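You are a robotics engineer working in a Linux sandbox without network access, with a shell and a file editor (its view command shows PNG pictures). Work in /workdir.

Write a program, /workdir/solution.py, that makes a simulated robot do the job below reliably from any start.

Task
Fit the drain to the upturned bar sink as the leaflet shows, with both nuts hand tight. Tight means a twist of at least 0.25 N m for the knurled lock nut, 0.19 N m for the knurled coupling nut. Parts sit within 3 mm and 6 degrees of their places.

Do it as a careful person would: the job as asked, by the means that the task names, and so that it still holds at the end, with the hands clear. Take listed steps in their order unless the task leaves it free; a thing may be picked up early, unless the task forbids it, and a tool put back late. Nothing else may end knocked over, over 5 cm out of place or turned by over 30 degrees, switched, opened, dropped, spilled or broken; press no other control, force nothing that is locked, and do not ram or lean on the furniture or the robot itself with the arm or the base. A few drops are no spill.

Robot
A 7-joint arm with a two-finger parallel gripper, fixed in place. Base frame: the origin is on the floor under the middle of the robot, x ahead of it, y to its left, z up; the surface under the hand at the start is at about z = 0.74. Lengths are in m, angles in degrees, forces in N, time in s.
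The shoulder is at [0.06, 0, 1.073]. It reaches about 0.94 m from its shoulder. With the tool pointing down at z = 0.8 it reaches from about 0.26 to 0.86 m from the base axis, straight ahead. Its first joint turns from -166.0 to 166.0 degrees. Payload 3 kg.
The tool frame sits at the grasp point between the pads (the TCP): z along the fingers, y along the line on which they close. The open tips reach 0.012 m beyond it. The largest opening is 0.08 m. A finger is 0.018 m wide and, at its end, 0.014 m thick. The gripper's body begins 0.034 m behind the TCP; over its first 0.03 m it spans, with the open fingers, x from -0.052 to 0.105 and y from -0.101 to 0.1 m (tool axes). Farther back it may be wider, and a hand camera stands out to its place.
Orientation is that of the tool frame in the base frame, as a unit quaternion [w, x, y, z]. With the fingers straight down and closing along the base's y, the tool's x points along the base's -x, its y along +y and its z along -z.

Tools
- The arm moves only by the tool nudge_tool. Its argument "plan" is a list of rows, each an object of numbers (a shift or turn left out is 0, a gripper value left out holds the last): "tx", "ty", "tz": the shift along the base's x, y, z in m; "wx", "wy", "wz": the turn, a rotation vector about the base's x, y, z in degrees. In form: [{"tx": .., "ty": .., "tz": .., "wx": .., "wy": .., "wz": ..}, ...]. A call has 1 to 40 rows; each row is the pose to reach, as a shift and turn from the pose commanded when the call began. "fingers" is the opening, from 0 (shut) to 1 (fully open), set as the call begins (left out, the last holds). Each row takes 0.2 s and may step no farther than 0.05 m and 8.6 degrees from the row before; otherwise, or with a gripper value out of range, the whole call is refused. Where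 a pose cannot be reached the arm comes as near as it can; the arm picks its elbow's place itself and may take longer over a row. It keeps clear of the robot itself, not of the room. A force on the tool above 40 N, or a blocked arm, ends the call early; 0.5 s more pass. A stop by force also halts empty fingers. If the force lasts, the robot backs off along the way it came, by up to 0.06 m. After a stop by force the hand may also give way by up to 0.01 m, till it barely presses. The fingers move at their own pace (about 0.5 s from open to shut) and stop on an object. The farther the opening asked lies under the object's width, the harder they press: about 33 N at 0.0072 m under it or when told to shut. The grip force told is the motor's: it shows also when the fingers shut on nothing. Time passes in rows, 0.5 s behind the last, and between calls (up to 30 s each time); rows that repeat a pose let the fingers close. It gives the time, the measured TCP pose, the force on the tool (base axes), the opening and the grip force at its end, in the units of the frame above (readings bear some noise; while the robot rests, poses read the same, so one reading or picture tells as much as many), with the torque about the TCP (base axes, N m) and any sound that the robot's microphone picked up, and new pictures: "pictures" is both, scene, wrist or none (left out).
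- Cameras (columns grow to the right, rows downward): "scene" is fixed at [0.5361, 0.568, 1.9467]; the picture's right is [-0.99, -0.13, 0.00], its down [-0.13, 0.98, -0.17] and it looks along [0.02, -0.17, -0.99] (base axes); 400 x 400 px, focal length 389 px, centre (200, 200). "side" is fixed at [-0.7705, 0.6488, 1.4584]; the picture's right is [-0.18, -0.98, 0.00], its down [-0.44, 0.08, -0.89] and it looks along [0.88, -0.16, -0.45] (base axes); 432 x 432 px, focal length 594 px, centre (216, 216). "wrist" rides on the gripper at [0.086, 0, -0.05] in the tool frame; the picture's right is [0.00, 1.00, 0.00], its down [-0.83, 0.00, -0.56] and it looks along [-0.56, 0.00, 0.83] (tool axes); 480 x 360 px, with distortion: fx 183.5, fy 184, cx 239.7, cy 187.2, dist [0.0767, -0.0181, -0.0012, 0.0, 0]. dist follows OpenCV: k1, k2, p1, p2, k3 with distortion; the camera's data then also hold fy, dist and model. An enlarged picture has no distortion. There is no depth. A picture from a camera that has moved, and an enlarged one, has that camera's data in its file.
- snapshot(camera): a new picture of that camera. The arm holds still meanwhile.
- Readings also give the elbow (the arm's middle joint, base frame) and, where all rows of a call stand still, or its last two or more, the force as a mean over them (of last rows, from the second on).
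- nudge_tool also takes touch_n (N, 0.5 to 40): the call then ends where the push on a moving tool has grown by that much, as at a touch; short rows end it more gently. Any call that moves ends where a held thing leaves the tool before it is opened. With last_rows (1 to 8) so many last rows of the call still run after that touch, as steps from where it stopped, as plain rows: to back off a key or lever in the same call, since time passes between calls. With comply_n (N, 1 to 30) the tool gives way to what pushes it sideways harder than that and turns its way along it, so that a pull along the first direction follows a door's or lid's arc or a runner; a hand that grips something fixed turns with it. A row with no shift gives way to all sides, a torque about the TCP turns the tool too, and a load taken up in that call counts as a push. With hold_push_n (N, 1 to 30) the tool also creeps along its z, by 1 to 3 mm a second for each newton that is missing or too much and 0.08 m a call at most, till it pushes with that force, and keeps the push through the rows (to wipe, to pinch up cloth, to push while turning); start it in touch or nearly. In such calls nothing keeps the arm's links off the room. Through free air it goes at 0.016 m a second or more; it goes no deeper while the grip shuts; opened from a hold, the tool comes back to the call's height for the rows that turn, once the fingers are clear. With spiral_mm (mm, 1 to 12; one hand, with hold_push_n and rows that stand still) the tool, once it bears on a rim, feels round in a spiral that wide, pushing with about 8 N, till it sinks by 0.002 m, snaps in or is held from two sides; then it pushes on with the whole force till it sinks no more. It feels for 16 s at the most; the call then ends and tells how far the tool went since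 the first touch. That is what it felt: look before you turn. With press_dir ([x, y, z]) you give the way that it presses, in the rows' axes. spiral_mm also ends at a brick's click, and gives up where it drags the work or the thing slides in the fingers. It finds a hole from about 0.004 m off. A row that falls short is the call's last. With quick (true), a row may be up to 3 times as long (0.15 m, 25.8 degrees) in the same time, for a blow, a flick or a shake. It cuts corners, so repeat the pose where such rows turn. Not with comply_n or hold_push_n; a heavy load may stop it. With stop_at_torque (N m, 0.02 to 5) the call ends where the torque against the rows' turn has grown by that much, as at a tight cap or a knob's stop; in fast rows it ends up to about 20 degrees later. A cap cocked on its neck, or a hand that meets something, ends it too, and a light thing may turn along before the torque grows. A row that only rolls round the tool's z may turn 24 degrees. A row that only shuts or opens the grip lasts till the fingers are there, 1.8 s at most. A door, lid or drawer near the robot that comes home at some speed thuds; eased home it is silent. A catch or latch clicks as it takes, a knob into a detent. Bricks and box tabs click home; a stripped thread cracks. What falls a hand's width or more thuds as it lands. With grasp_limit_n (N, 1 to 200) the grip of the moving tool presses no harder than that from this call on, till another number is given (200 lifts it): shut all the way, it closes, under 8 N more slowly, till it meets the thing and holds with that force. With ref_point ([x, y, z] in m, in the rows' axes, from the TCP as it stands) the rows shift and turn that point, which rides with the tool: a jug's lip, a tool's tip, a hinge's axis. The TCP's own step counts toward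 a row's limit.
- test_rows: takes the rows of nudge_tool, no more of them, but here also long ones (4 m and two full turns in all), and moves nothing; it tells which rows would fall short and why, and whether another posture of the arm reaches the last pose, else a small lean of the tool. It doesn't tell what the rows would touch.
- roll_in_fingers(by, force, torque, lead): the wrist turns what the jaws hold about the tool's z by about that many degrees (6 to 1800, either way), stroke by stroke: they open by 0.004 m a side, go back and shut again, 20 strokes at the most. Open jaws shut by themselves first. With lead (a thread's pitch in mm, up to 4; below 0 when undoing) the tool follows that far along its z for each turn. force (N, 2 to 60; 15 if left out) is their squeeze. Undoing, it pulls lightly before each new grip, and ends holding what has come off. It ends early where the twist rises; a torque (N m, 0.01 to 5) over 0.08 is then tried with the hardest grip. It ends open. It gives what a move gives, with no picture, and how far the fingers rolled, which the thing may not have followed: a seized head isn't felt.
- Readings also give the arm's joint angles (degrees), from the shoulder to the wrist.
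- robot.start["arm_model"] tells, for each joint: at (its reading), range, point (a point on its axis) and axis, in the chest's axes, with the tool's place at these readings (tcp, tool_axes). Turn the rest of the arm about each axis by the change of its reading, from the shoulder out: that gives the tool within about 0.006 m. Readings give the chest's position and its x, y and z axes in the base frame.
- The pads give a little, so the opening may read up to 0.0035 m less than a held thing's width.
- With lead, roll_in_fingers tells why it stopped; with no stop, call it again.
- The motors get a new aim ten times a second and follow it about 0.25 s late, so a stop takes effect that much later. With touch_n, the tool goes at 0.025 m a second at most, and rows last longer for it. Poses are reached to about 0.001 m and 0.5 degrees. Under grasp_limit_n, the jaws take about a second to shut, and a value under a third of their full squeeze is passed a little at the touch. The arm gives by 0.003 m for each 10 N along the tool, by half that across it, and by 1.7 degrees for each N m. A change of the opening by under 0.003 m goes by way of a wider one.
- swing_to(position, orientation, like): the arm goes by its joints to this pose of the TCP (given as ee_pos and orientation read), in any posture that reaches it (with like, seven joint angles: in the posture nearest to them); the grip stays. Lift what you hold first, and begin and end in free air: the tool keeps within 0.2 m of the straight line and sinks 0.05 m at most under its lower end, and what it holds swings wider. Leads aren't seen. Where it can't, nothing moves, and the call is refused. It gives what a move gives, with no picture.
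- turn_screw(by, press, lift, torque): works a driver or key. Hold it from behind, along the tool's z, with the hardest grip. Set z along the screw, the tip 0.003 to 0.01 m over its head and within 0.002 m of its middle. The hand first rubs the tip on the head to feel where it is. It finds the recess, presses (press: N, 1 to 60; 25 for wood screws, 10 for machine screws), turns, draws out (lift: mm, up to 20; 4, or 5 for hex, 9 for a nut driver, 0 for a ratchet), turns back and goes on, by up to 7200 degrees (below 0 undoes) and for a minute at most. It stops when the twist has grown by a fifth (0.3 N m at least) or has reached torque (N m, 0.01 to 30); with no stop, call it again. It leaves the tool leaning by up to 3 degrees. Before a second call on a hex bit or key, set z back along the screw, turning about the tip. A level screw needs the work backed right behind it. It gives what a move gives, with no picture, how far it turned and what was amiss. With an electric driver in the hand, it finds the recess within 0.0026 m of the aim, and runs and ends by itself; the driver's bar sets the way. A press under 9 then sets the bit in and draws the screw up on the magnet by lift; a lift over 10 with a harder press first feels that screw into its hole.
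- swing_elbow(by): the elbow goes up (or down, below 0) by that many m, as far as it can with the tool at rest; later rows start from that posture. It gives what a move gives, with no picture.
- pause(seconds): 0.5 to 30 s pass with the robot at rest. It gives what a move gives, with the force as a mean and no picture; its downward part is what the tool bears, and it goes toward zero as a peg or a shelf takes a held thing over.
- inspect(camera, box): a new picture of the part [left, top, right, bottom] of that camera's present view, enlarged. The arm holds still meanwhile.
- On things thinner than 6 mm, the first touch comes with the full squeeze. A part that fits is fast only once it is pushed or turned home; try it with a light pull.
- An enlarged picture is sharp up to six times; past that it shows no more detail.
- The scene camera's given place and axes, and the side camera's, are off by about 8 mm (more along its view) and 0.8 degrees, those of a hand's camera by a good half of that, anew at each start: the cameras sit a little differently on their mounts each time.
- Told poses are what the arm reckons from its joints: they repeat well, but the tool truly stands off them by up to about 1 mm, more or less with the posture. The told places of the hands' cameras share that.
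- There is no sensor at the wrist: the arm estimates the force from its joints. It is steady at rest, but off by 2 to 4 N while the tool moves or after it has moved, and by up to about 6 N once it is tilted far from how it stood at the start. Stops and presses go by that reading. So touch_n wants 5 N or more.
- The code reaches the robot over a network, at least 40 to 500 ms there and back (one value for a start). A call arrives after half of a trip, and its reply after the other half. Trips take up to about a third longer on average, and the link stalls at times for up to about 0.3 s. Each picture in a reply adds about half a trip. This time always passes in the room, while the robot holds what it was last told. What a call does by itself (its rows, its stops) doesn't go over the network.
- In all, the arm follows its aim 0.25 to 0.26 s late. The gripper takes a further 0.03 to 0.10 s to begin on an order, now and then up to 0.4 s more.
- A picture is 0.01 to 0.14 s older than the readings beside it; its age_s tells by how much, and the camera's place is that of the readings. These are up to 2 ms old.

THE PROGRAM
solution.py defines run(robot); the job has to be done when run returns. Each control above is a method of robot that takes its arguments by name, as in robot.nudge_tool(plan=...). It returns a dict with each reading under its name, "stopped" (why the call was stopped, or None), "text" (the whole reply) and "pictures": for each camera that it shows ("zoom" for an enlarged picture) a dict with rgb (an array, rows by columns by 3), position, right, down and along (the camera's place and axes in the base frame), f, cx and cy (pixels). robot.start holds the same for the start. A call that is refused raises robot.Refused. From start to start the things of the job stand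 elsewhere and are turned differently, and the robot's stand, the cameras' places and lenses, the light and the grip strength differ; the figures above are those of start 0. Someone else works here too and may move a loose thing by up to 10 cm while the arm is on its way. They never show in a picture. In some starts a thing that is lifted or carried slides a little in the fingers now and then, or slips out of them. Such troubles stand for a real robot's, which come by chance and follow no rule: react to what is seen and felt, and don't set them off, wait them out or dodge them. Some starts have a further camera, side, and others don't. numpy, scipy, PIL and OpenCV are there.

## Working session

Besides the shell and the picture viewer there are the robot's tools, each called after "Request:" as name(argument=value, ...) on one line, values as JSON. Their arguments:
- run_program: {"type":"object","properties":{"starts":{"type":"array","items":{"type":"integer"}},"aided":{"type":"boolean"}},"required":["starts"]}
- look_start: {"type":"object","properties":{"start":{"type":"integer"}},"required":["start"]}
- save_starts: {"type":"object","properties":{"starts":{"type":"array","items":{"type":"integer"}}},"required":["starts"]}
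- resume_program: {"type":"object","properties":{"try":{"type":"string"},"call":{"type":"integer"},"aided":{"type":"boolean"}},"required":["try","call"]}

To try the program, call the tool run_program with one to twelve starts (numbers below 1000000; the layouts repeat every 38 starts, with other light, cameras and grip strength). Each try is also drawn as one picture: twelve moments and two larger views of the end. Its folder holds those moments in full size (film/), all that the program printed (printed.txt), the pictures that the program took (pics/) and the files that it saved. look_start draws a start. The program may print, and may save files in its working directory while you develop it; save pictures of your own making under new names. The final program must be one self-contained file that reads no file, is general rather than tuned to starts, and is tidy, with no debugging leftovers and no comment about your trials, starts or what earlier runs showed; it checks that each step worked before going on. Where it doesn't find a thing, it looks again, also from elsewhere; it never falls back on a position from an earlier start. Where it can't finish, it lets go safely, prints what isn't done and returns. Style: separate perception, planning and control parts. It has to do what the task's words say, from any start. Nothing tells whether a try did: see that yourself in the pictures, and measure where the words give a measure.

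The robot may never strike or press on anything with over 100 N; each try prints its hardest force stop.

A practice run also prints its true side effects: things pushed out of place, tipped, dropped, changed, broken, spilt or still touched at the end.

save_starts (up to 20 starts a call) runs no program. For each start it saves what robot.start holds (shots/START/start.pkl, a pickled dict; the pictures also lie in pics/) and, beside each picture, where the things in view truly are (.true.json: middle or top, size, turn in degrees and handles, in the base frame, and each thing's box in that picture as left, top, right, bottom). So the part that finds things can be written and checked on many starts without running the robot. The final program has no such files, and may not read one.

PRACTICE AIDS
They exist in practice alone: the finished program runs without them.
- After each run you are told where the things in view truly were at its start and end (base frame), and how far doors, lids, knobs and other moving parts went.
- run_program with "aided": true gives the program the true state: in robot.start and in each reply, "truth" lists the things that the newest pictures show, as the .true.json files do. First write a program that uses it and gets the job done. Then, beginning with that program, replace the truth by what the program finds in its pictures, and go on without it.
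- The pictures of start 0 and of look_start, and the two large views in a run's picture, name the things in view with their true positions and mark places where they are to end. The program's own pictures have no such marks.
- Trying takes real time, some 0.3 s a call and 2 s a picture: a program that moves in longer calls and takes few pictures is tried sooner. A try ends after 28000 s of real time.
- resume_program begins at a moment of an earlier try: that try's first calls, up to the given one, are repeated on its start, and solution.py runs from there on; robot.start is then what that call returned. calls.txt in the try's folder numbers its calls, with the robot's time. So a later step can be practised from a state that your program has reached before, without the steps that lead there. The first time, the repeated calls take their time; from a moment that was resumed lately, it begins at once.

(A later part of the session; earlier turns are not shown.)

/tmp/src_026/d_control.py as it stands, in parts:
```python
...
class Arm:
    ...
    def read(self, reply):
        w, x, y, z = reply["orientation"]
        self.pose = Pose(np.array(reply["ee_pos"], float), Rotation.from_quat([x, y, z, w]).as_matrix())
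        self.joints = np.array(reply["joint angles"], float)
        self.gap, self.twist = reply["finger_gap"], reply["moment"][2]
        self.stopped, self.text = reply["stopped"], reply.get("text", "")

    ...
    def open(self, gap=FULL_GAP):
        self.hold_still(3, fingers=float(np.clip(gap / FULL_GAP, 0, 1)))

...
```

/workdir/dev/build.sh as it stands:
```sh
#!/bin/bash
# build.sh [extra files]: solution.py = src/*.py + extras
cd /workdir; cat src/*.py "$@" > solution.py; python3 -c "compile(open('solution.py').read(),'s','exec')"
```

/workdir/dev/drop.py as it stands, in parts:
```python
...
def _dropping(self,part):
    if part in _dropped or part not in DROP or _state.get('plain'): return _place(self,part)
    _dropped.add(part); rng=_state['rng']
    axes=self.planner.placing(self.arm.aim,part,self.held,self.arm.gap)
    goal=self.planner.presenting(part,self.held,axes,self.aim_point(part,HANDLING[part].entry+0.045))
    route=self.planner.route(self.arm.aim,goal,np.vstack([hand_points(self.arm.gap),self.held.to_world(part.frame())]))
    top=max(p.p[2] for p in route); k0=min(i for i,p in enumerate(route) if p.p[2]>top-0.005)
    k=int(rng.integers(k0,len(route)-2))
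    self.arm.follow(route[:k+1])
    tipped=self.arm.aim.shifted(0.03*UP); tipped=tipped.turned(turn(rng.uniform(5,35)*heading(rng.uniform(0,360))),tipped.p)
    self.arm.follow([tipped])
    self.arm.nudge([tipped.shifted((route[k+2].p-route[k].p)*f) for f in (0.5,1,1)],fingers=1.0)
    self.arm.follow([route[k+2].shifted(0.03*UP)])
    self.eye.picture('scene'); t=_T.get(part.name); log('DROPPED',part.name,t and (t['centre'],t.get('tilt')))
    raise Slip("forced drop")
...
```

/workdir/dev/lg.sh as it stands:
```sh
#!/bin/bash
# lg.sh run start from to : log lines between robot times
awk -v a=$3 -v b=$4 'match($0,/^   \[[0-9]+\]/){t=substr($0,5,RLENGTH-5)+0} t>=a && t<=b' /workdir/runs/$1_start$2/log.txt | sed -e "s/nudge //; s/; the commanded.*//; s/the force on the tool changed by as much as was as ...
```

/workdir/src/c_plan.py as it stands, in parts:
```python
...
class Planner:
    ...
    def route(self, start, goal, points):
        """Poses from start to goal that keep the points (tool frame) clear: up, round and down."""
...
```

```bash
cd /workdir && python3 - <<'EOF'
p='dev/drop.py'; s=open(p).read()
s=s.replace("top=max(p.p[2] for p in route); k0=min(i for i,p in enumerate(route) if p.p[2]>top-0.005)\n    k=int(rng.integers(k0,len(route)-2))",
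"k0=min(i for i,p in enumerate(route) if p.p[2]>0.875); route=route+route[-1:]*2\n    k=int(rng.integers(k0,max(k0+1,len(route)-4)))")
open(p,'w').write(s)
EOF
dev/build.sh dev/dbg.py dev/drop.py; tail -n1 runs/030_start1/log.txt; grep "TWIST" runs/030_start1/log.txt; dev/lg.sh 030 1 134 200 200 | grep -v "spot" | head -40
```

```text
real time 1813.6172258853912
  try_twist 46.8s TWIST 0.52 yaw [60.0, -45.0]
  try_twist 48.0s TWIST 0.50 yaw [-24.0, -46.0]
  try_twist 44.1s TWIST 0.95 yaw [50.0, -46.0]
  try_twist 36.6s TWIST 0.60 yaw [38.0, -47.0]
   [134] n3 {fingers: 1.0} p[463.  562.5 942.9] F[-0.4  1.8 -0.6] Mz0.08 g79.9/0.1
  #26 check_sink 0.1s scale 3.2: bar sink fit 0.66 col 1.00 p[462.4 561.7 907.7] tilt 0.0 err[-0.6 -0.3  0.7] ttilt 0
  #27 look_at_seat 0.1s scale 5.6: fibre friction ring fit 0.70 col 1.00 p[462.7 562.  864. ] tilt 0.3 err[-0.3  0.   1. ] ttilt 0
>>> The fibre friction ring is in its place.
   [137] n12  p[380.9 729.2 940.3] F[-0.6  0.  -0.2] Mz-0.09 g79.9/0.1
  #28 confirm 0.5s scale 4.0: pressure ring fit 0.57 col 1.00 p[429.9 803.4 752.5] tilt 0.6 err[ 0.9  0.4 -0.5] ttilt 0
  scan 8.9s SCAN lock nut 0.53; ure ring 0.57
  drawing_in 1.0s polar [871.8  68.4 766.  176.9  -0.   30. ] slide [-49.  -34.7   0. ]
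   [146] n22  p[366.1 743.6 900. ] F[1.4 0.9 0.8] Mz0.05 g79.9/0.1
   [150] n14  p[381.9 810.2 876.4] F[ 0.7 -1.  -0.2] Mz-0.03 g79.9/0.0
   [154] n20 {touch_n: 10} p[381.6 810.2 800.8] F[-1.3 -1.3  0. ] Mz0.06 g79.9/0.2
  #29 confirm 0.5s scale 3.9: pressure ring fit 0.63 col 1.00 p[428.2 802.  754.5] tilt 0.3 err[-0.8 -1.   1.5] ttilt 0
  drawing_in 1.3s polar [859.3  68.3 765.5 192.   -0.   22. ] slide [-59.7  -5.6   0. ]
   [158] n5 {touch_n: 10} p[378.  798.6 800.5] F[ 1.4  0.6 -0.7] Mz0.09 g79.9/0.2
   [159] swing n0 {by: 0.2} p[378.3 798.5 800.7] F[ 0.3 -0.2 -1.5] Mz-0.04 g79.9/0.0 j3 19 out of reach, approached as far as the arm can: row 1
  #30 confirm 0.5s scale 3.8: pressure ring fit 0.58 col 1.00 p[428.3 801.7 754.5] tilt 0.4 err[-0.7 -1.3  1.5] ttilt 0
   [162] n8 {touch_n: 6} p[377.5 798.5 766. ] F[-0.4  0.7 -2.9] Mz0.1 g79.9/0.0
   [165] n12 {touch_n: 10} p[318.2 792.4 766.3] F[1.3 0.2 1. ] Mz-0.05 g79.9/0.1
   [167] n5 {touch_n: 20} p[317.9 792.1 805.6] F[ 0.3  0.7 -1.5] Mz-0.09 g79.9/0.2
   [173] n24  p[332.5 733.4 925.4] F[ 0.3 -0.6 -1.7] Mz-0.06 g79.9/0.1
   [175] n10  p[347.3 742.1 939.5] F[ 0.9  1.4 -0.4] Mz0.04 g79.9/0.1
  #31 confirm 0.5s scale 4.1: pressure ring fit 0.26 col 1.00 p[375.8 789.1 752.8] tilt 15.4 err[-4.2  4.1 -0.2] ttilt 0
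  #32 confirm 0.5s scale 4.1: pressure ring fit 0.61 col 1.00 p[379.9 785.8 753.3] tilt 0.9 err[-0.1  0.8  0.3] ttilt 0
  scan 18.3s SCAN lock nut 0.53; ure ring 0.61
  grasp 0.3s polar [848.5  67.8 765.  195.   -0.   22. ] open 72 body 19
   [185] n22  p[371.3 775.2 887.5] F[-0.1  0.3 -2.5] Mz-0.09 g79.9/0.0
   [188] n9  p[380.  785.8 870. ] F[-0.2 -1.9 -1.4] Mz0.0 g79.9/0.1
   [192] n20 {touch_n: 10} p[379.6 785.5 794.3] F[ 1.5 -1.  -0.1] Mz0.03 g79.9/0.0
  #33 confirm 0.6s scale 3.8: pressure ring fit 0.61 col 1.00 p[379.1 784.8 754.7] tilt 0.3 err[-0.9 -0.2  1.7] ttilt 0
  grasp 0.3s polar [847.3  67.9 766.4 195.   -0.   22. ] open 72 body 18
   [194] n3 {touch_n: 10} p[379.4 784.3 795.7] F[ 1.  -0.9  0.2] Mz0.0 g79.9/0.1
   [196] n3 {fingers: 0.9} p[379.4 784.3 795.5] F[ 1.4 -1.5  0. ] Mz0.05 g72.2/0.1
   [198] n7 {touch_n: 6} p[378.9 784.5 766.3] F[-1.  -0.2 -1.3] Mz0.11 g72.2/0.1
```

Request:
run_program(starts=[2,6,7,8], aided=true)

```text
start 2: the program ran to its end; ended at 1268 s after 634 calls; force stops 0; side effects: none; picture: runs/031_start2/film.png
truly, at the start (base frame, m): rubber gasket middle [0.237, 0.619, 0.759], turned -45.0 degrees; fibre friction ring middle [0.173, 0.711, 0.758], turned -45.0 degrees; pressure ring middle [0.344, 0.661, 0.753], turned 138.0 degrees; flanged washer middle [0.769, 0.231, 0.758], turned 88.0 degrees; chrome tailpiece middle [0.621, 0.148, 0.794], turned 93.0 degrees; knurled lock nut middle [0.294, 0.791, 0.755], turned -71.0 degrees; knurled coupling nut middle [0.682, 0.442, 0.757], turned -70.0 degrees; bar sink middle [0.463, 0.491, 0.828], turned -45.0 degrees; drain job board middle [0.456, 0.484, 0.749], turned -45.0 degrees
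truly, at the end (base frame, m): rubber gasket middle [0.463, 0.492, 0.861], turned 65.0 degrees; fibre friction ring middle [0.339, 0.606, 0.751], turned -43.0 degrees; pressure ring middle [0.464, 0.492, 0.867], turned 59.0 degrees; flanged washer middle [0.463, 0.492, 0.908], turned 75.0 degrees; chrome tailpiece middle [0.464, 0.492, 0.954], turned 134.0 degrees; knurled lock nut middle [0.463, 0.492, 0.886], turned -85.0 degrees; knurled coupling nut middle [0.53, 0.484, 0.867], turned -40.0 degrees; bar sink middle [0.463, 0.492, 0.828], turned -45.0 degrees; drain job board middle [0.456, 0.484, 0.749], turned -45.0 degrees; drain leaflet middle [0.84, 0.536, 0.873], turned -50.0 degrees
[102] The rubber gasket: forced drop.
[195] OK rubber gasket
[235] The fibre friction ring: forced drop.
[253] The fibre friction ring: there is no way to take it or to draw it nearer.
[265] The fibre friction ring: there is no way to take it or to draw it nearer.
[278] The fibre friction ring: there is no way to take it or to draw it nearer.
[289] The fibre friction ring: there is no way to take it or to draw it nearer.
[302] The fibre friction ring: there is no way to take it or to draw it nearer.
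[314] The fibre friction ring: there is no way to take it or to draw it nearer.
[326] The fibre friction ring: there is no way to take it or to draw it nearer.
[339] The fibre friction ring: there is no way to take it or to draw it nearer.
[352] The fibre friction ring: there is no way to take it or to draw it nearer.
[365] The fibre friction ring: there is no way to take it or to draw it nearer.
[377] The fibre friction ring: there is no way to take it or to draw it nearer.
[388] FAILED fibre friction ring the fibre friction ring could not be fitted
[426] The pressure ring: forced drop.
[511] The pressure ring: it is not where it seemed to be.
[549] The pressure ring: there is no way to take it.
[587] The pressure ring: there is no way to take it.
[633] The pressure ring: it is not where it seemed to be.
[728] OK pressure ring
[764] The knurled lock nut: forced drop.
[798] The knurled lock nut: it is not where it seemed to be.
[870] OK knurled lock nut
[909] The flanged washer: forced drop.
[986] OK flanged washer
[1022] The chrome tailpiece: forced drop.
[1094] OK chrome tailpiece
[1131] The knurled coupling nut: forced drop.
[1150] The knurled coupling nut: there is no way to take it.
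[1161] The knurled coupling nut: there is no way to take it.
[1172] The knurled coupling nut: there is no way to take it.
[1183] The knurled coupling nut: there is no way to take it.
[1193] The knurled coupling nut: there is no way to take it.
[1204] The knurled coupling nut: there is no way to take it.
[1215] The knurled coupling nut: there is no way to take it.
[1226] The knurled coupling nut: there is no way to take it.
[1237] The knurled coupling nut: there is no way to take it.
[1247] The knurled coupling nut: there is no way to take it.
[1258] The knurled coupling nut: there is no way to take it.
[1267] FAILED knurled coupling nut the knurled coupling nut could not be fitted

start 6: the program crashed; ended at 3914 s after 1928 calls; force stops 0; side effects: dr nut is still touched; dr tail was dropped, not set down; dr cup was dropped, not set down; picture: runs/031_start6/film.png
truly, at the start (base frame, m): rubber gasket middle [0.272, 0.513, 0.759], turned -45.0 degrees; fibre friction ring middle [0.209, 0.605, 0.758], turned -45.0 degrees; pressure ring middle [0.355, 0.728, 0.753], turned 35.0 degrees; flanged washer middle [0.665, 0.088, 0.758], turned -95.0 degrees; chrome tailpiece middle [0.684, 0.272, 0.794], turned 114.0 degrees; knurled lock nut middle [0.414, 0.605, 0.755], turned -99.0 degrees; knurled coupling nut middle [0.74, 0.208, 0.757], turned -61.0 degrees; bar sink middle [0.499, 0.385, 0.828], turned -45.0 degrees
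truly, at the end (base frame, m): rubber gasket middle [0.421, 0.355, 0.861], turned -54.0 degrees; fibre friction ring middle [0.498, 0.385, 0.86], turned -108.0 degrees; pressure ring middle [0.498, 0.385, 0.865], turned 84.0 degrees; flanged washer middle [0.646, 0.185, 0.763], turned -41.0 degrees; chrome tailpiece middle [0.499, 0.387, 0.952], turned 79.0 degrees; knurled lock nut middle [0.485, 0.426, 0.883], turned -127.0 degrees; knurled coupling nut middle [0.74, 0.207, 0.791], turned -61.0 degrees; drain leaflet middle [0.911, 0.454, 0.873], turned -44.0 degrees; bar sink middle [0.499, 0.385, 0.828], turned -45.0 degrees; drain job board middle [0.491, 0.378, 0.749], turned -45.0 degrees; medium cross divider middle [0.717, 0.198, 0.404], turned 45.0 degrees; medium cross divider middle [0.68, 0.235, 0.404], turned 45.0 degrees; long cross divider middle [0.692, 0.32, 0.404], turned 45.0 degrees
nurled lock nut the knurled lock nut could not be fitted
[2985] The flanged washer: forced drop.
[3044] The flanged washer: it cannot be made out in the fingers.
[3096] The flanged washer: it cannot be made out in the fingers.
[3278] The flanged washer: it slipped out of the fingers.
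[3345] The flanged washer: it slipped out of the fingers.
[3410] The flanged washer: there is no way to take it.
[3425] The flanged washer: there is no way to take it.
[3448] The flanged washer: there is no way to take it.
[3471] The flanged washer: there is no way to take it.
[3491] The flanged washer: there is no way to take it.
[3509] FAILED flanged washer the flanged washer could not be fitted
[3551] The chrome tailpiece: forced drop.
[3658] The chrome tailpiece: there is no way to take it.
[3682] The chrome tailpiece: there is no way to take it.
[3705] The chrome tailpiece: there is no way to take it.
[3722] The chrome tailpiece: there is no way to take it.
[3738] The chrome tailpiece: there is no way to take it.
[3761] The chrome tailpiece: there is no way to take it.
[3785] The chrome tailpiece: there is no way to take it.
[3809] The chrome tailpiece: there is no way to take it.
[3832] The chrome tailpiece: there is no way to take it.
[3856] The chrome tailpiece: there is no way to take it.
[3878] FAILED chrome tailpiece the chrome tailpiece could not be fitted
Traceback (most recent call last):
  File "solution.py", line 1835, in run
    try: _run(robot)
         ~~~~^^^^^^^
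  File "solution.py", line 1866, in _run
    try: f.fit(part); print('OK',part.name)
         ~~~~~^^^^^^
  File "solution.py", line 1645, in fit
    if self.bring(part):
       ~~~~~~~~~~^^^^^^
  File "solution.py", line 1638, in bring
    self.place(part)
    ~~~~~~~~~~^^^^^^
  File "solution.py", line 1846, in _dropping
    goal=self.planner.presenting(part,self.held,axes,self.aim_point(part,HANDLING[part].entry+0.045))
                                                     ~~~~~~~~~~~~~~^^^^^^^^^^^^^^^^^^^^^^^^^^^^^^^^^
  File "solution.py", line 1524, in aim_point
    point[:2] = (self.scene.sink @ self.scene.fitted[TAILPIECE]).to_world(TAILPIECE.height / 2 * UP)[:2]
                                   ~~~~~~~~~~~~~~~~~^^^^^^^^^^^
KeyError: <<run_path>.Tube object at 0x7f6079aa8830>

start 7: the program crashed; ended at 1009 s after 553 calls; force stops 0; side effects: dr nut is still touched; dr cup was dropped, not set down; dr tail was dropped, not set down; dr lock was dropped, not set down; picture: runs/031_start7/film.png
truly, at the start (base frame, m): rubber gasket middle [0.131, 0.583, 0.759], turned -45.0 degrees; fibre friction ring middle [0.067, 0.675, 0.758], turned -45.0 degrees; pressure ring middle [0.146, 0.812, 0.753], turned 92.0 degrees; flanged washer middle [0.634, 0.159, 0.758], turned 95.0 degrees; chrome tailpiece middle [0.619, 0.413, 0.794], turned 33.0 degrees; knurled lock nut middle [0.257, 0.778, 0.755], turned 138.0 degrees; knurled coupling nut middle [0.491, 0.136, 0.757], turned 162.0 degrees; bar sink middle [0.357, 0.456, 0.828], turned -45.0 degrees; drain job board middle [0.35, 0.449, 0.749], turned -45.0 degrees
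truly, at the end (base frame, m): rubber gasket middle [0.357, 0.455, 0.861], turned 59.0 degrees; fibre friction ring middle [0.319, 0.491, 0.863], turned -53.0 degrees; flanged washer middle [0.357, 0.456, 0.908], turned 138.0 degrees; chrome tailpiece middle [0.55, 0.411, 0.767], turned -162.0 degrees; knurled lock nut middle [0.357, 0.456, 0.886], turned 134.0 degrees; knurled coupling nut middle [0.492, 0.136, 0.792], turned 162.0 degrees; bar sink middle [0.357, 0.456, 0.828], turned -45.0 degrees; drain job board middle [0.35, 0.449, 0.749], turned -45.0 degrees; medium cross divider middle [0.539, 0.305, 0.404], turned 45.0 degrees
ing: there is no way to take it or to draw it nearer.
[355] The fibre friction ring: there is no way to take it or to draw it nearer.
[366] The fibre friction ring: there is no way to take it or to draw it nearer.
[377] The fibre friction ring: there is no way to take it or to draw it nearer.
[387] The fibre friction ring: there is no way to take it or to draw it nearer.
[396] FAILED fibre friction ring the fibre friction ring could not be fitted
[432] The pressure ring: forced drop.
[500] OK pressure ring
[534] The knurled lock nut: forced drop.
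[596] OK knurled lock nut
[636] The flanged washer: forced drop.
[708] OK flanged washer
[743] The chrome tailpiece: forced drop.
[776] The chrome tailpiece: there is no way to take it.
[809] The chrome tailpiece: there is no way to take it.
[824] The chrome tailpiece: there is no way to take it.
[842] The chrome tailpiece: there is no way to take it.
[857] The chrome tailpiece: there is no way to take it.
[874] The chrome tailpiece: there is no way to take it.
[892] The chrome tailpiece: there is no way to take it.
[910] The chrome tailpiece: there is no way to take it.
[928] The chrome tailpiece: there is no way to take it.
[945] The chrome tailpiece: there is no way to take it.
[963] The chrome tailpiece: there is no way to take it.
[975] FAILED chrome tailpiece the chrome tailpiece could not be fitted
Traceback (most recent call last):
  File "solution.py", line 1835, in run
    try: _run(robot)
         ~~~~^^^^^^^
  File "solution.py", line 1866, in _run
    try: f.fit(part); print('OK',part.name)
         ~~~~~^^^^^^
  File "solution.py", line 1645, in fit
    if self.bring(part):
       ~~~~~~~~~~^^^^^^
  File "solution.py", line 1638, in bring
    self.place(part)
    ~~~~~~~~~~^^^^^^
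  File "solution.py", line 1846, in _dropping
    goal=self.planner.presenting(part,self.held,axes,self.aim_point(part,HANDLING[part].entry+0.045))
                                                     ~~~~~~~~~~~~~~^^^^^^^^^^^^^^^^^^^^^^^^^^^^^^^^^
  File "solution.py", line 1524, in aim_point
    point[:2] = (self.scene.sink @ self.scene.fitted[TAILPIECE]).to_world(TAILPIECE.height / 2 * UP)[:2]
                                   ~~~~~~~~~~~~~~~~~^^^^^^^^^^^
KeyError: <<run_path>.Tube object at 0x7f6624344830>

start 8: the program crashed; ended at 1869 s after 984 calls; force stops 0; side effects: dr nut is still touched; dr cup was dropped, not set down; dr tail was dropped, not set down; picture: runs/031_start8/film.png
truly, at the start (base frame, m): rubber gasket middle [0.131, 0.513, 0.759], turned -45.0 degrees; fibre friction ring middle [0.067, 0.605, 0.758], turned -45.0 degrees; pressure ring middle [0.183, 0.709, 0.753], turned -39.0 degrees; flanged washer middle [0.447, 0.202, 0.758], turned 111.0 degrees; chrome tailpiece middle [0.641, 0.3, 0.794], turned 169.0 degrees; knurled lock nut middle [0.309, 0.654, 0.755], turned -6.0 degrees; knurled coupling nut middle [0.499, 0.253, 0.757], turned 26.0 degrees; bar sink middle [0.357, 0.385, 0.828], turned -45.0 degrees; drain job board middle [0.35, 0.378, 0.749], turned -45.0 degrees
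truly, at the end (base frame, m): rubber gasket middle [0.334, 0.442, 0.861], turned 117.0 degrees; fibre friction ring middle [0.229, 0.515, 0.75], turned 129.0 degrees; pressure ring middle [0.565, 0.56, 0.768], turned -155.0 degrees; flanged washer middle [0.356, 0.386, 0.908], turned 71.0 degrees; chrome tailpiece middle [0.675, 0.331, 0.761], turned 135.0 degrees; knurled lock nut middle [0.36, 0.467, 0.868], turned -17.0 degrees; knurled coupling nut middle [0.499, 0.253, 0.792], turned 26.0 degrees; bar sink middle [0.357, 0.385, 0.828], turned -45.0 degrees; drain job board middle [0.35, 0.378, 0.749], turned -45.0 degrees; drain leaflet middle [0.79, 0.474, 0.873], turned -51.0 degrees
2] The knurled lock nut: it is not where it seemed to be.
[1097] The knurled lock nut: it is not where it seemed to be.
[1161] The knurled lock nut: it is not where it seemed to be.
[1228] The knurled lock nut: it is not where it seemed to be.
[1286] The knurled lock nut: it is not where it seemed to be.
[1345] The knurled lock nut: it is not where it seemed to be.
[1406] The knurled lock nut: it is not where it seemed to be.
[1467] The knurled lock nut: it is not where it seemed to be.
[1469] FAILED knurled lock nut the knurled lock nut could not be fitted
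[1516] The flanged washer: forced drop.
[1591] OK flanged washer
[1626] The chrome tailpiece: forced drop.
[1665] The chrome tailpiece: there is no way to take it.
[1691] The chrome tailpiece: there is no way to take it.
[1705] The chrome tailpiece: there is no way to take it.
[1718] The chrome tailpiece: there is no way to take it.
[1732] The chrome tailpiece: there is no way to take it.
[1747] The chrome tailpiece: there is no way to take it.
[1763] The chrome tailpiece: there is no way to take it.
[1778] The chrome tailpiece: there is no way to take it.
[1794] The chrome tailpiece: there is no way to take it.
[1809] The chrome tailpiece: there is no way to take it.
[1824] The chrome tailpiece: there is no way to take it.
[1838] FAILED chrome tailpiece the chrome tailpiece could not be fitted
Traceback (most recent call last):
  File "solution.py", line 1835, in run
    try: _run(robot)
         ~~~~^^^^^^^
  File "solution.py", line 1866, in _run
    try: f.fit(part); print('OK',part.name)
         ~~~~~^^^^^^
  File "solution.py", line 1645, in fit
    if self.bring(part):
       ~~~~~~~~~~^^^^^^
  File "solution.py", line 1638, in bring
    self.place(part)
    ~~~~~~~~~~^^^^^^
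  File "solution.py", line 1846, in _dropping
    goal=self.planner.presenting(part,self.held,axes,self.aim_point(part,HANDLING[part].entry+0.045))
                                                     ~~~~~~~~~~~~~~^^^^^^^^^^^^^^^^^^^^^^^^^^^^^^^^^
  File "solution.py", line 1524, in aim_point
    point[:2] = (self.scene.sink @ self.scene.fitted[TAILPIECE]).to_world(TAILPIECE.height / 2 * UP)[:2]
                                   ~~~~~~~~~~~~~~~~~^^^^^^^^^^^
KeyError: <<run_path>.Tube object at 0x7faf486e4830>
```

```bash
cd /workdir; for s in 2 6 7 8; do echo "== $s  $(grep measure_sink runs/031_start$s/log.txt | sed 's/.*sink \[/[/') $(tail -n1 runs/031_start$s/log.txt)"; grep "DROPPED\|>>>" runs/031_start$s/log.txt | cut -c1-130 | uniq -c; done
```

```text
== 2  [463.1 492.  907.1] real time 1644.158763408661
      1 DROPPED rubber gasket ([0.342, 0.583, 0.752], 3)
      1 >>> The rubber gasket: forced drop.
      1 >>> OK rubber gasket
      1 DROPPED fibre friction ring ([0.343, 0.614, 0.755], 10)
      1 >>> The fibre friction ring: forced drop.
     11 >>> The fibre friction ring: there is no way to take it or to draw it nearer.
      1 >>> FAILED fibre friction ring the fibre friction ring could not be fitted
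      1 DROPPED pressure ring ([0.474, 0.562, 0.863], 180)
      1 >>> The pressure ring: forced drop.
      1 >>> The pressure ring: it is not where it seemed to be.
      2 >>> The pressure ring: there is no way to take it.
      1 >>> The pressure ring: it is not where it seemed to be.
      1 >>> OK pressure ring
      1 DROPPED knurled lock nut ([0.35, 0.72, 0.755], 0)
      1 >>> The knurled lock nut: forced drop.
      1 >>> The knurled lock nut: it is not where it seemed to be.
      1 >>> OK knurled lock nut
      1 DROPPED flanged washer ([0.654, 0.39, 0.758], 0)
      1 >>> The flanged washer: forced drop.
      1 >>> OK flanged washer
      1 DROPPED chrome tailpiece ([0.638, 0.134, 0.794], 0)
      1 >>> The chrome tailpiece: forced drop.
      1 >>> OK chrome tailpiece
      1 DROPPED knurled coupling nut ([0.53, 0.484, 0.867], 0)
      1 >>> The knurled coupling nut: forced drop.
     11 >>> The knurled coupling nut: there is no way to take it.
      1 >>> FAILED knurled coupling nut the knurled coupling nut could not be fitted
== 6  [499.2 385.2 906.3] real time 3730.4272096157074
      1 DROPPED rubber gasket ([0.455, 0.414, 0.861], 0)
      1 >>> The rubber gasket: forced drop.
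      7 >>> The rubber gasket: there is no way to take it or to draw it nearer.
      1 >>> FAILED rubber gasket the rubber gasket could not be fitted
      1 DROPPED fibre friction ring ([0.248, 0.58, 0.75], 0)
      1 >>> The fibre friction ring: forced drop.
     10 >>> The fibre friction ring: there is no way to take it or to draw it nearer.
      1 >>> FAILED fibre friction ring the fibre friction ring could not be fitted
      1 DROPPED pressure ring ([0.433, 0.615, 0.764], 21)
      1 >>> The pressure ring: forced drop.
      1 >>> The pressure ring: there is no way to take it.
      1 >>> The pressure ring: it is not where it seemed to be.
      1 >>> The pressure ring: there is no way to take it.
      1 >>> The pressure ring: it is not where it seemed to be.
      1 >>> The pressure ring: the fingers did not close on it.
      2 >>> The pressure ring: it is not where it seemed to be.
      2 >>> The pressure ring: the fingers met something on the way down.
      1 >>> The pressure ring: it is not where it seemed to be.
      1 >>> FAILED pressure ring the pressure ring could not be fitted
      1 DROPPED knurled lock nut ([0.485, 0.426, 0.883], 45)
      1 >>> The knurled lock nut: forced drop.
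      1 >>> The knurled lock nut: it is not where it seemed to be.
      5 >>> The knurled lock nut: there is no way to take it.
      1 >>> The knurled lock nut: it is not where it seemed to be.
      4 >>> The knurled lock nut: there is no way to take it.
      1 >>> FAILED knurled lock nut the knurled lock nut could not be fitted
      1 DROPPED flanged washer ([0.608, 0.23, 0.758], 180)
      1 >>> The flanged washer: forced drop.
      2 >>> The flanged washer: it cannot be made out in the fingers.
      2 >>> The flanged washer: it slipped out of the fingers.
      5 >>> The flanged washer: there is no way to take it.
      1 >>> FAILED flanged washer the flanged washer could not be fitted
      1 DROPPED chrome tailpiece ([0.657, 0.303, 0.794], 0)
      1 >>> The chrome tailpiece: forced drop.
     10 >>> The chrome tailpiece: there is no way to take it.
      1 >>> FAILED chrome tailpiece the chrome tailpiece could not be fitted
== 7  [357.7 456.  907.5] real time 1308.565866947174
      1 DROPPED rubber gasket ([0.216, 0.543, 0.752], 2)
      1 >>> The rubber gasket: forced drop.
      1 >>> OK rubber gasket
      1 DROPPED fibre friction ring ([0.319, 0.491, 0.862], 4)
      1 >>> The fibre friction ring: forced drop.
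     11 >>> The fibre friction ring: there is no way to take it or to draw it nearer.
      1 >>> FAILED fibre friction ring the fibre friction ring could not be fitted
      1 DROPPED pressure ring ([0.218, 0.731, 0.753], 0)
      1 >>> The pressure ring: forced drop.
      1 >>> OK pressure ring
      1 DROPPED knurled lock nut ([0.308, 0.69, 0.755], 0)
      1 >>> The knurled lock nut: forced drop.
      1 >>> OK knurled lock nut
      1 DROPPED flanged washer ([0.563, 0.306, 0.758], 0)
      1 >>> The flanged washer: forced drop.
      1 >>> OK flanged washer
      1 DROPPED chrome tailpiece ([0.55, 0.411, 0.767], 93)
      1 >>> The chrome tailpiece: forced drop.
     11 >>> The chrome tailpiece: there is no way to take it.
      1 >>> FAILED chrome tailpiece the chrome tailpiece could not be fitted
== 8  [357.5 386.1 906.9] real time 2417.7624847888947
      1 DROPPED rubber gasket ([0.334, 0.442, 0.861], 180)
      1 >>> The rubber gasket: forced drop.
     11 >>> The rubber gasket: there is no way to take it or to draw it nearer.
      1 >>> FAILED rubber gasket the rubber gasket could not be fitted
      1 DROPPED fibre friction ring ([0.303, 0.441, 0.862], 5)
      1 >>> The fibre friction ring: forced drop.
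      1 >>> The fibre friction ring: it is not to be seen.
     10 >>> The fibre friction ring: there is no way to take it or to draw it nearer.
      1 >>> FAILED fibre friction ring the fibre friction ring could not be fitted
      1 DROPPED pressure ring ([0.565, 0.56, 0.768], 90)
      1 >>> The pressure ring: forced drop.
     11 >>> The pressure ring: there is no way to take it.
      1 >>> FAILED pressure ring the pressure ring could not be fitted
      1 DROPPED knurled lock nut ([0.36, 0.467, 0.868], 5)
      1 >>> The knurled lock nut: forced drop.
     11 >>> The knurled lock nut: it is not where it seemed to be.
      1 >>> FAILED knurled lock nut the knurled lock nut could not be fitted
      1 DROPPED flanged washer ([0.453, 0.221, 0.758], 0)
      1 >>> The flanged washer: forced drop.
      1 >>> OK flanged washer
      1 DROPPED chrome tailpiece ([0.675, 0.331, 0.761], 97)
      1 >>> The chrome tailpiece: forced drop.
     11 >>> The chrome tailpiece: there is no way to take it.
      1 >>> FAILED chrome tailpiece the chrome tailpiece could not be fitted
```

```bash
cd /workdir && sh() { awk -v pat="DROPPED $2" -v n=$3 'index($0,pat){f=1} f&&c<n{if($0!~/^   \[/){print;c++}}' runs/031_start$1/log.txt | cut -c1-230; echo; }; sh 2 fibre 9; sh 2 "knurled coup" 8; sh 7 chrome 14; sh 8 "knurled lock" 22; sh 6 flanged 30
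```

```text
DROPPED fibre friction ring ([0.343, 0.614, 0.755], 10)
>>> The fibre friction ring: forced drop.
  spot 0.5s sc 0.7 ion ring 0.53/1.0 [346.9 614.6 750.2] T9
  spot 0.6s sc 0.7 ure ring 0.59/1.0 [344.3 662.5 753.5] T1
  spot 0.5s sc 0.7 lock nut 0.74/1.0 [293.8 791.9 755.6] T0
  spot 0.4s sc 0.7 n holder 0.47/1.0 [345.2 662.7 752. ] T2; n holder 0.44/0.6 [295.5 795.  752.1] T2
  #40 confirm 0.5s scale 2.7: pressure ring fit 0.52 col 1.00 p[346.9 662.8 750.4] tilt 0.9 err[ 2.9  1.8 -2.6] ttilt 0
  #41 confirm 0.4s scale 2.6: knurled lock nut fit 0.72 col 1.00 p[294.5 792.3 754.9] tilt 0.7 err[ 0.5  1.3 -0.1] ttilt 0
  #42 confirm 0.5s scale 2.7: pressure ring fit 0.52 col 1.00 p[346.8 662.8 750.6] tilt 0.8 err[ 2.8  1.8 -2.4] ttilt 0

DROPPED knurled coupling nut ([0.53, 0.484, 0.867], 0)
>>> The knurled coupling nut: forced drop.
  spot 5.5s sc 0.7 ling nut 0.77/0.8 [553.1 585.5 766.6] T91; ling nut 0.81/0.9 [536.2 602.  771.9] T90; ling nut 0.65/1.0 [852.9 485.9 766. ] T90; ling nut 0.63/0.9 [601.2 537.3 769.3] T91; ling nut 0.63/1.0 [834.4 491.5 764.5] T
  #198 confirm 0.2s scale 3.9: wooden holder fit 0.30 col 1.00 p[581.6 271.5 747. ] tilt 13.5
  #199 confirm 0.2s scale 2.6: knurled coupling nut fit 0.79 col 1.00 p[551.4 586.8 770.2] tilt 91.2 err[ 21.4 102.8 -96.8] ttilt 0
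  scan 19.4s SCAN ion ring 0.68; ling nut 0.79
  spot 2.1s sc 2.0 ling nut 0.62/1.0 [530.1 483.8 867.4] T1; ling nut 0.59/1.0 [719.1 582.9 766.6] T90; ling nut 0.68/1.0 [529.7 611.  766.6] T90; ling nut 0.45/0.8 [578.6 427.9 772.4] T91; ling nut 0.67/1.0 [543.1 578.7 826.1] T9
  #200 confirm 0.2s scale 4.0: knurled coupling nut fit 0.71 col 1.00 p[569.4 570.8 763.1] tilt 88.2 err[  39.4   86.8 -103.9] ttilt 0

DROPPED chrome tailpiece ([0.55, 0.411, 0.767], 93)
>>> The chrome tailpiece: forced drop.
  spot 9.7s sc 1.2 ailpiece 0.38/1.0 [447.6 314.2 768.4] T90; ailpiece 0.46/1.0 [726.7 577.5 757.3] T89; ailpiece 0.41/1.0 [798.2 512.6 758.7] T91; ailpiece 0.41/1.0 [597.5 584.3 758.1] T91; ailpiece 0.36/1.0 [481.9 348.8 768.6] T
  #127 confirm 0.2s scale 2.5: chrome tailpiece fit 0.52 col 1.00 p[655.1 639.7 798. ] tilt 90.2 err[105.1 228.7  31. ] ttilt 93
  #128 confirm 0.2s scale 2.3: chrome tailpiece fit 0.56 col 1.00 p[721.8 573.8 764.1] tilt 91.4 err[171.8 162.8  -2.9] ttilt 93
  scan 25.1s SCAN ion ring 0.68; ling nut 0.64; n holder 0.56; ailpiece 0.55
  spot 4.8s sc 1.1 ailpiece 0.41/1.0 [756.2 646.3 758.1] T91; ailpiece 0.42/1.0 [597.2 583.7 756.7] T93; ailpiece 0.46/1.0 [848.9 556.6 760. ] T89; ailpiece 0.41/1.0 [730.5 617.3 754.2] T92; ailpiece 0.27/1.0 [678.6 545.4 760. ] T
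  spot 0.4s sc 1.3 n holder 0.30/1.0 [684.4 673.3 743.6] T1
  #129 confirm 0.2s scale 3.2: chrome tailpiece fit 0.30 col 1.00 p[715.7 572.5 765.3] tilt 92.1 err[165.7 161.5  -1.7] ttilt 93
  #130 confirm 0.5s scale 2.7: chrome tailpiece fit 0.49 col 1.00 p[856.7 561.4 756.6] tilt 86.9 err[306.7 150.4 -10.4] ttilt 93
  #131 confirm 0.3s scale 3.6: chrome tailpiece fit 0.60 col 1.00 p[600.  588.9 747.2] tilt 86.8 err[ 50.  177.9 -19.8] ttilt 93
  #132 confirm 0.3s scale 2.9: wooden holder fit 0.30 col 1.00 p[685.6 672.9 743.6] tilt 2.1
  scan 19.1s SCAN ion ring 0.68; ling nut 0.64; n holder 0.56; ailpiece 0.60
  spot 6.5s sc 1.1 ailpiece 0.49/1.0 [626.1 607.7 757. ] T92; ailpiece 0.38/1.0 [715.2 556.3 757.7] T90; ailpiece 0.64/1.0 [695.8 700.3 766.9] T92; ailpiece 0.35/1.0 [597.3 583.8 759.2] T92; ailpiece 0.27/1.0 [598.7 618.9 761.4] T

DROPPED knurled lock nut ([0.36, 0.467, 0.868], 5)
>>> The knurled lock nut: forced drop.
  spot 3.7s sc 1.2 lock nut 0.30/0.8 [287.6 532.4 779.8] T88
  #186 confirm 0.2s scale 4.5: knurled lock nut fit 0.30 col 0.78 p[286.3 529.9 770.5] tilt 89.0 err[-73.7  62.9 -97.5] ttilt 5
  scan 16.3s SCAN n holder 0.52; ailpiece 0.55; ling nut 0.66; d washer 0.80; ion ring 0.74; ure ring 0.58
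  spot 0.4s sc 0.8 ion ring 0.65/1.0 [228.3 516.7 747.9] T0
  spot 3.8s sc 1.0 lock nut 0.56/0.7 [133.1 503.3 796. ] T90; lock nut 0.52/0.8 [138.3 509.1 792.6] T89; lock nut 0.62/0.9 [135.9 498.  833. ] T95; lock nut 0.43/0.7 [123.3 525.3 779.1] T93; lock nut 0.37/0.6 [-13.3 496.5 769.7] T
  #187 confirm 0.3s scale 3.3: fibre friction ring fit 0.82 col 0.87 p[228.6 516.4 749.9] tilt 1.2 err[-0.4  1.4 -0.1] ttilt 180
  #188 confirm 0.2s scale 4.0: knurled lock nut fit 0.75 col 0.91 p[132.7 495.1 830.4] tilt 95.3 err[-227.3   28.1  -37.6] ttilt 5
  scan 18.3s SCAN n holder 0.52; ailpiece 0.55; ling nut 0.66; d washer 0.80; ure ring 0.58; lock nut 0.70; ion ring 0.74
  spot 0.2s sc 1.0 ion ring 0.71/1.0 [228.4 517.4 748.4] T0
  spot 2.3s sc 2.0 lock nut 0.48/0.8 [112.  371.6 796.5] T92; lock nut 0.36/0.8 [ 36.8 444.2 785.3] T91; lock nut 0.41/0.8 [ 63.9 417.4 778.3] T92; lock nut 0.44/0.6 [  4.2 479.7 783.4] T90; lock nut 0.40/0.8 [ 94.4 386.7 771.8] T
  #189 confirm 0.2s scale 4.5: knurled lock nut fit 0.17 col 0.86 p[129.6 486.2 828.7] tilt 95.7 err[-230.4   19.2  -39.3] ttilt 5
  #190 confirm 0.3s scale 4.0: fibre friction ring fit 0.78 col 0.90 p[228.5 516.9 749.7] tilt 0.6 err[-0.5  1.9 -0.3] ttilt 180
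  #191 confirm 0.2s scale 6.6: knurled lock nut fit 0.73 col 0.93 p[112.4 373.  819.9] tilt 92.3 err[-247.6  -94.   -48.1] ttilt 5
  scan 14.3s SCAN n holder 0.52; ailpiece 0.55; ling nut 0.66; d washer 0.80; ure ring 0.58; lock nut 0.70; ion ring 0.73
  spot 1.7s sc 1.1 lock nut 0.56/1.0 [-33.1 427.  768.4] T90; lock nut 0.57/1.0 [-23.  414.2 768.4] T90
  #192 confirm 0.3s scale 4.7: knurled lock nut fit 0.14 col 0.87 p[106.7 365.1 816.5] tilt 91.6 err[-253.3 -101.9  -51.5] ttilt 5
  #193 confirm 0.3s scale 3.3: fibre friction ring fit 0.76 col 0.89 p[227.6 517.7 749.1] tilt 0.3 err[-1.4  2.7 -0.9] ttilt 180
  #194 confirm 0.2s scale 4.5: knurled lock nut fit 0.65 col 1.00 p[-18.5 408.8 764.4] tilt 90.1 err[-378.5  -58.2 -103.6] ttilt 5
  scan 11.8s SCAN n holder 0.52; ailpiece 0.55; ling nut 0.66; d washer 0.80; ure ring 0.58; lock nut 0.65; ion ring 0.70
  grasp 0.2s polar [416.2 100.9 764.4 119.   -0.   62. ] open 73 body 5

DROPPED flanged washer ([0.608, 0.23, 0.758], 180)
>>> The flanged washer: forced drop.
  spot 0.5s sc 0.9 ure ring 0.50/1.0 [620.6 166.9 749. ] T7; ure ring 0.37/1.0 [742.9 209.7 753. ] T1
  spot 0.4s sc 0.9 lock nut 0.54/0.6 [619.3 166.3 754.8] T8
  spot 5.9s sc 0.9 d washer 0.64/1.0 [608.1 230.  757.3] T180; d washer 0.63/1.0 [607.9 229.9 757.2] T2; d washer 0.38/1.0 [714.6 202.9 765.7] T66; d washer 0.46/1.0 [540.8 225.5 804.8] T71; d washer 0.37/0.9 [613.  164.5 757.3] T
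  spot 0.4s sc 0.8 ailpiece 0.42/1.0 [687.3 274.8 787. ] T2
  spot 0.4s sc 0.7 ling nut 0.59/1.0 [740.4 208.4 756.3] T1; ling nut 0.51/0.9 [617.9 165.7 752.5] T5; ling nut 0.30/1.0 [609.4 229.3 756.2] T0
  spot 0.3s sc 0.9 n holder 0.78/1.0 [621.3 167.7 742.9] T0; n holder 0.60/0.8 [745.7 210.8 751.3] T0; n holder 0.31/1.0 [611.6 234.  751.3] T12
  #545 confirm 0.1s scale 3.3: chrome tailpiece fit 0.67 col 1.00 p[685.5 272.4 792.3] tilt 0.2 err[ 1.5  0.4 -1.7] ttilt 0
  #546 confirm 0.2s scale 3.4: wooden holder fit 0.53 col 1.00 p[621.6 167.5 741.1] tilt 3.2
  #547 confirm 0.3s scale 2.8: knurled coupling nut fit 0.71 col 1.00 p[741.  208.4 755.3] tilt 0.7 err[ 1.   0.4 -1.7] ttilt 0
  #548 confirm 0.2s scale 3.4: wooden holder fit 0.53 col 1.00 p[621.7 167.6 740.5] tilt 2.9
  #549 confirm 0.2s scale 3.5: flanged washer fit 0.74 col 1.00 p[608.2 230.1 756.9] tilt 180.0 err[ 0.2  0.1 -1.1] ttilt 180
  #550 confirm 0.4s scale 3.5: pressure ring fit 0.39 col 0.85 p[618.8 165.8 756.6] tilt 15.6 err[ 120.8 -219.2 -108.4] ttilt 0
  #551 confirm 0.3s scale 3.6: knurled lock nut fit 0.38 col 0.72 p[618.6 165.4 758.6] tilt 14.8 err[ 133.6 -260.6 -124.4] ttilt 45
  scan 20.0s SCAN r gasket 0.75; lock nut 0.67; n holder 0.53; ailpiece 0.67; ling nut 0.71; d washer 0.74
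  spot 0.3s sc 1.2 ure ring 0.39/0.9 [622.4 165.6 746.9] T3; ure ring 0.38/1.0 [747.2 208.6 753.4] T2
  spot 0.2s sc 1.2 lock nut 0.35/0.7 [617.  166.6 754.7] T1
  spot 3.2s sc 1.2 d washer 0.63/1.0 [608.2 230.  757.3] T2; d washer 0.67/1.0 [608.2 230.  757.4] T179; d washer 0.40/1.0 [603.9 227.7 763.7] T62; d washer 0.31/1.0 [604.4 226.1 764.9] T66; d washer 0.27/0.9 [614.2 169.9 757.4] T
  spot 0.3s sc 0.9 ailpiece 0.50/0.5 [689.6 274.  787.7] T3
  spot 0.2s sc 0.9 ling nut 0.57/1.0 [741.  208.2 756.2] T1; ling nut 0.49/0.9 [618.6 166.1 750.2] T1; ling nut 0.28/1.0 [607.7 230.5 756.3] T0
  spot 0.2s sc 1.2 n holder 0.60/1.0 [623.7 165.2 745.1] T0; n holder 0.30/1.0 [615.1 237.4 747.4] T0; n holder 0.52/0.8 [750.2 209.1 751.5] T1
  #552 confirm 0.3s scale 4.4: wooden holder fit 0.60 col 1.00 p[624.4 165.4 743.7] tilt 1.9
  #553 confirm 0.1s scale 3.2: chrome tailpiece fit 0.73 col 0.73 p[686.1 272.3 792.9] tilt 0.2 err[ 2.1  0.3 -1.1] ttilt 0
  #554 confirm 0.3s scale 3.5: knurled coupling nut fit 0.65 col 1.00 p[741.9 208.2 755.3] tilt 0.3 err[ 1.9  0.2 -1.7] ttilt 0
  #555 confirm 0.2s scale 4.5: flanged washer fit 0.80 col 1.00 p[608.4 229.9 757.3] tilt 180.0 err[ 0.4 -0.1 -0.7] ttilt 180
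  scan 12.6s SCAN r gasket 0.75; lock nut 0.67; ailpiece 0.59; n holder 0.60; ling nut 0.65; d washer 0.80
  grasp 0.5s polar [594.7  22.8 764.4  70.    0.  -22. ] open 52 body 10
  #556 confirm 0.2s scale 5.8: flanged washer fit 0.77 col 1.00 p[608.1 229.7 757.6] tilt 179.8 err[ 0.1 -0.3 -0.4] ttilt 180
  grasp 0.5s polar [594.3  22.7 764.7  70.   -0.  -22. ] open 52 body 10
```

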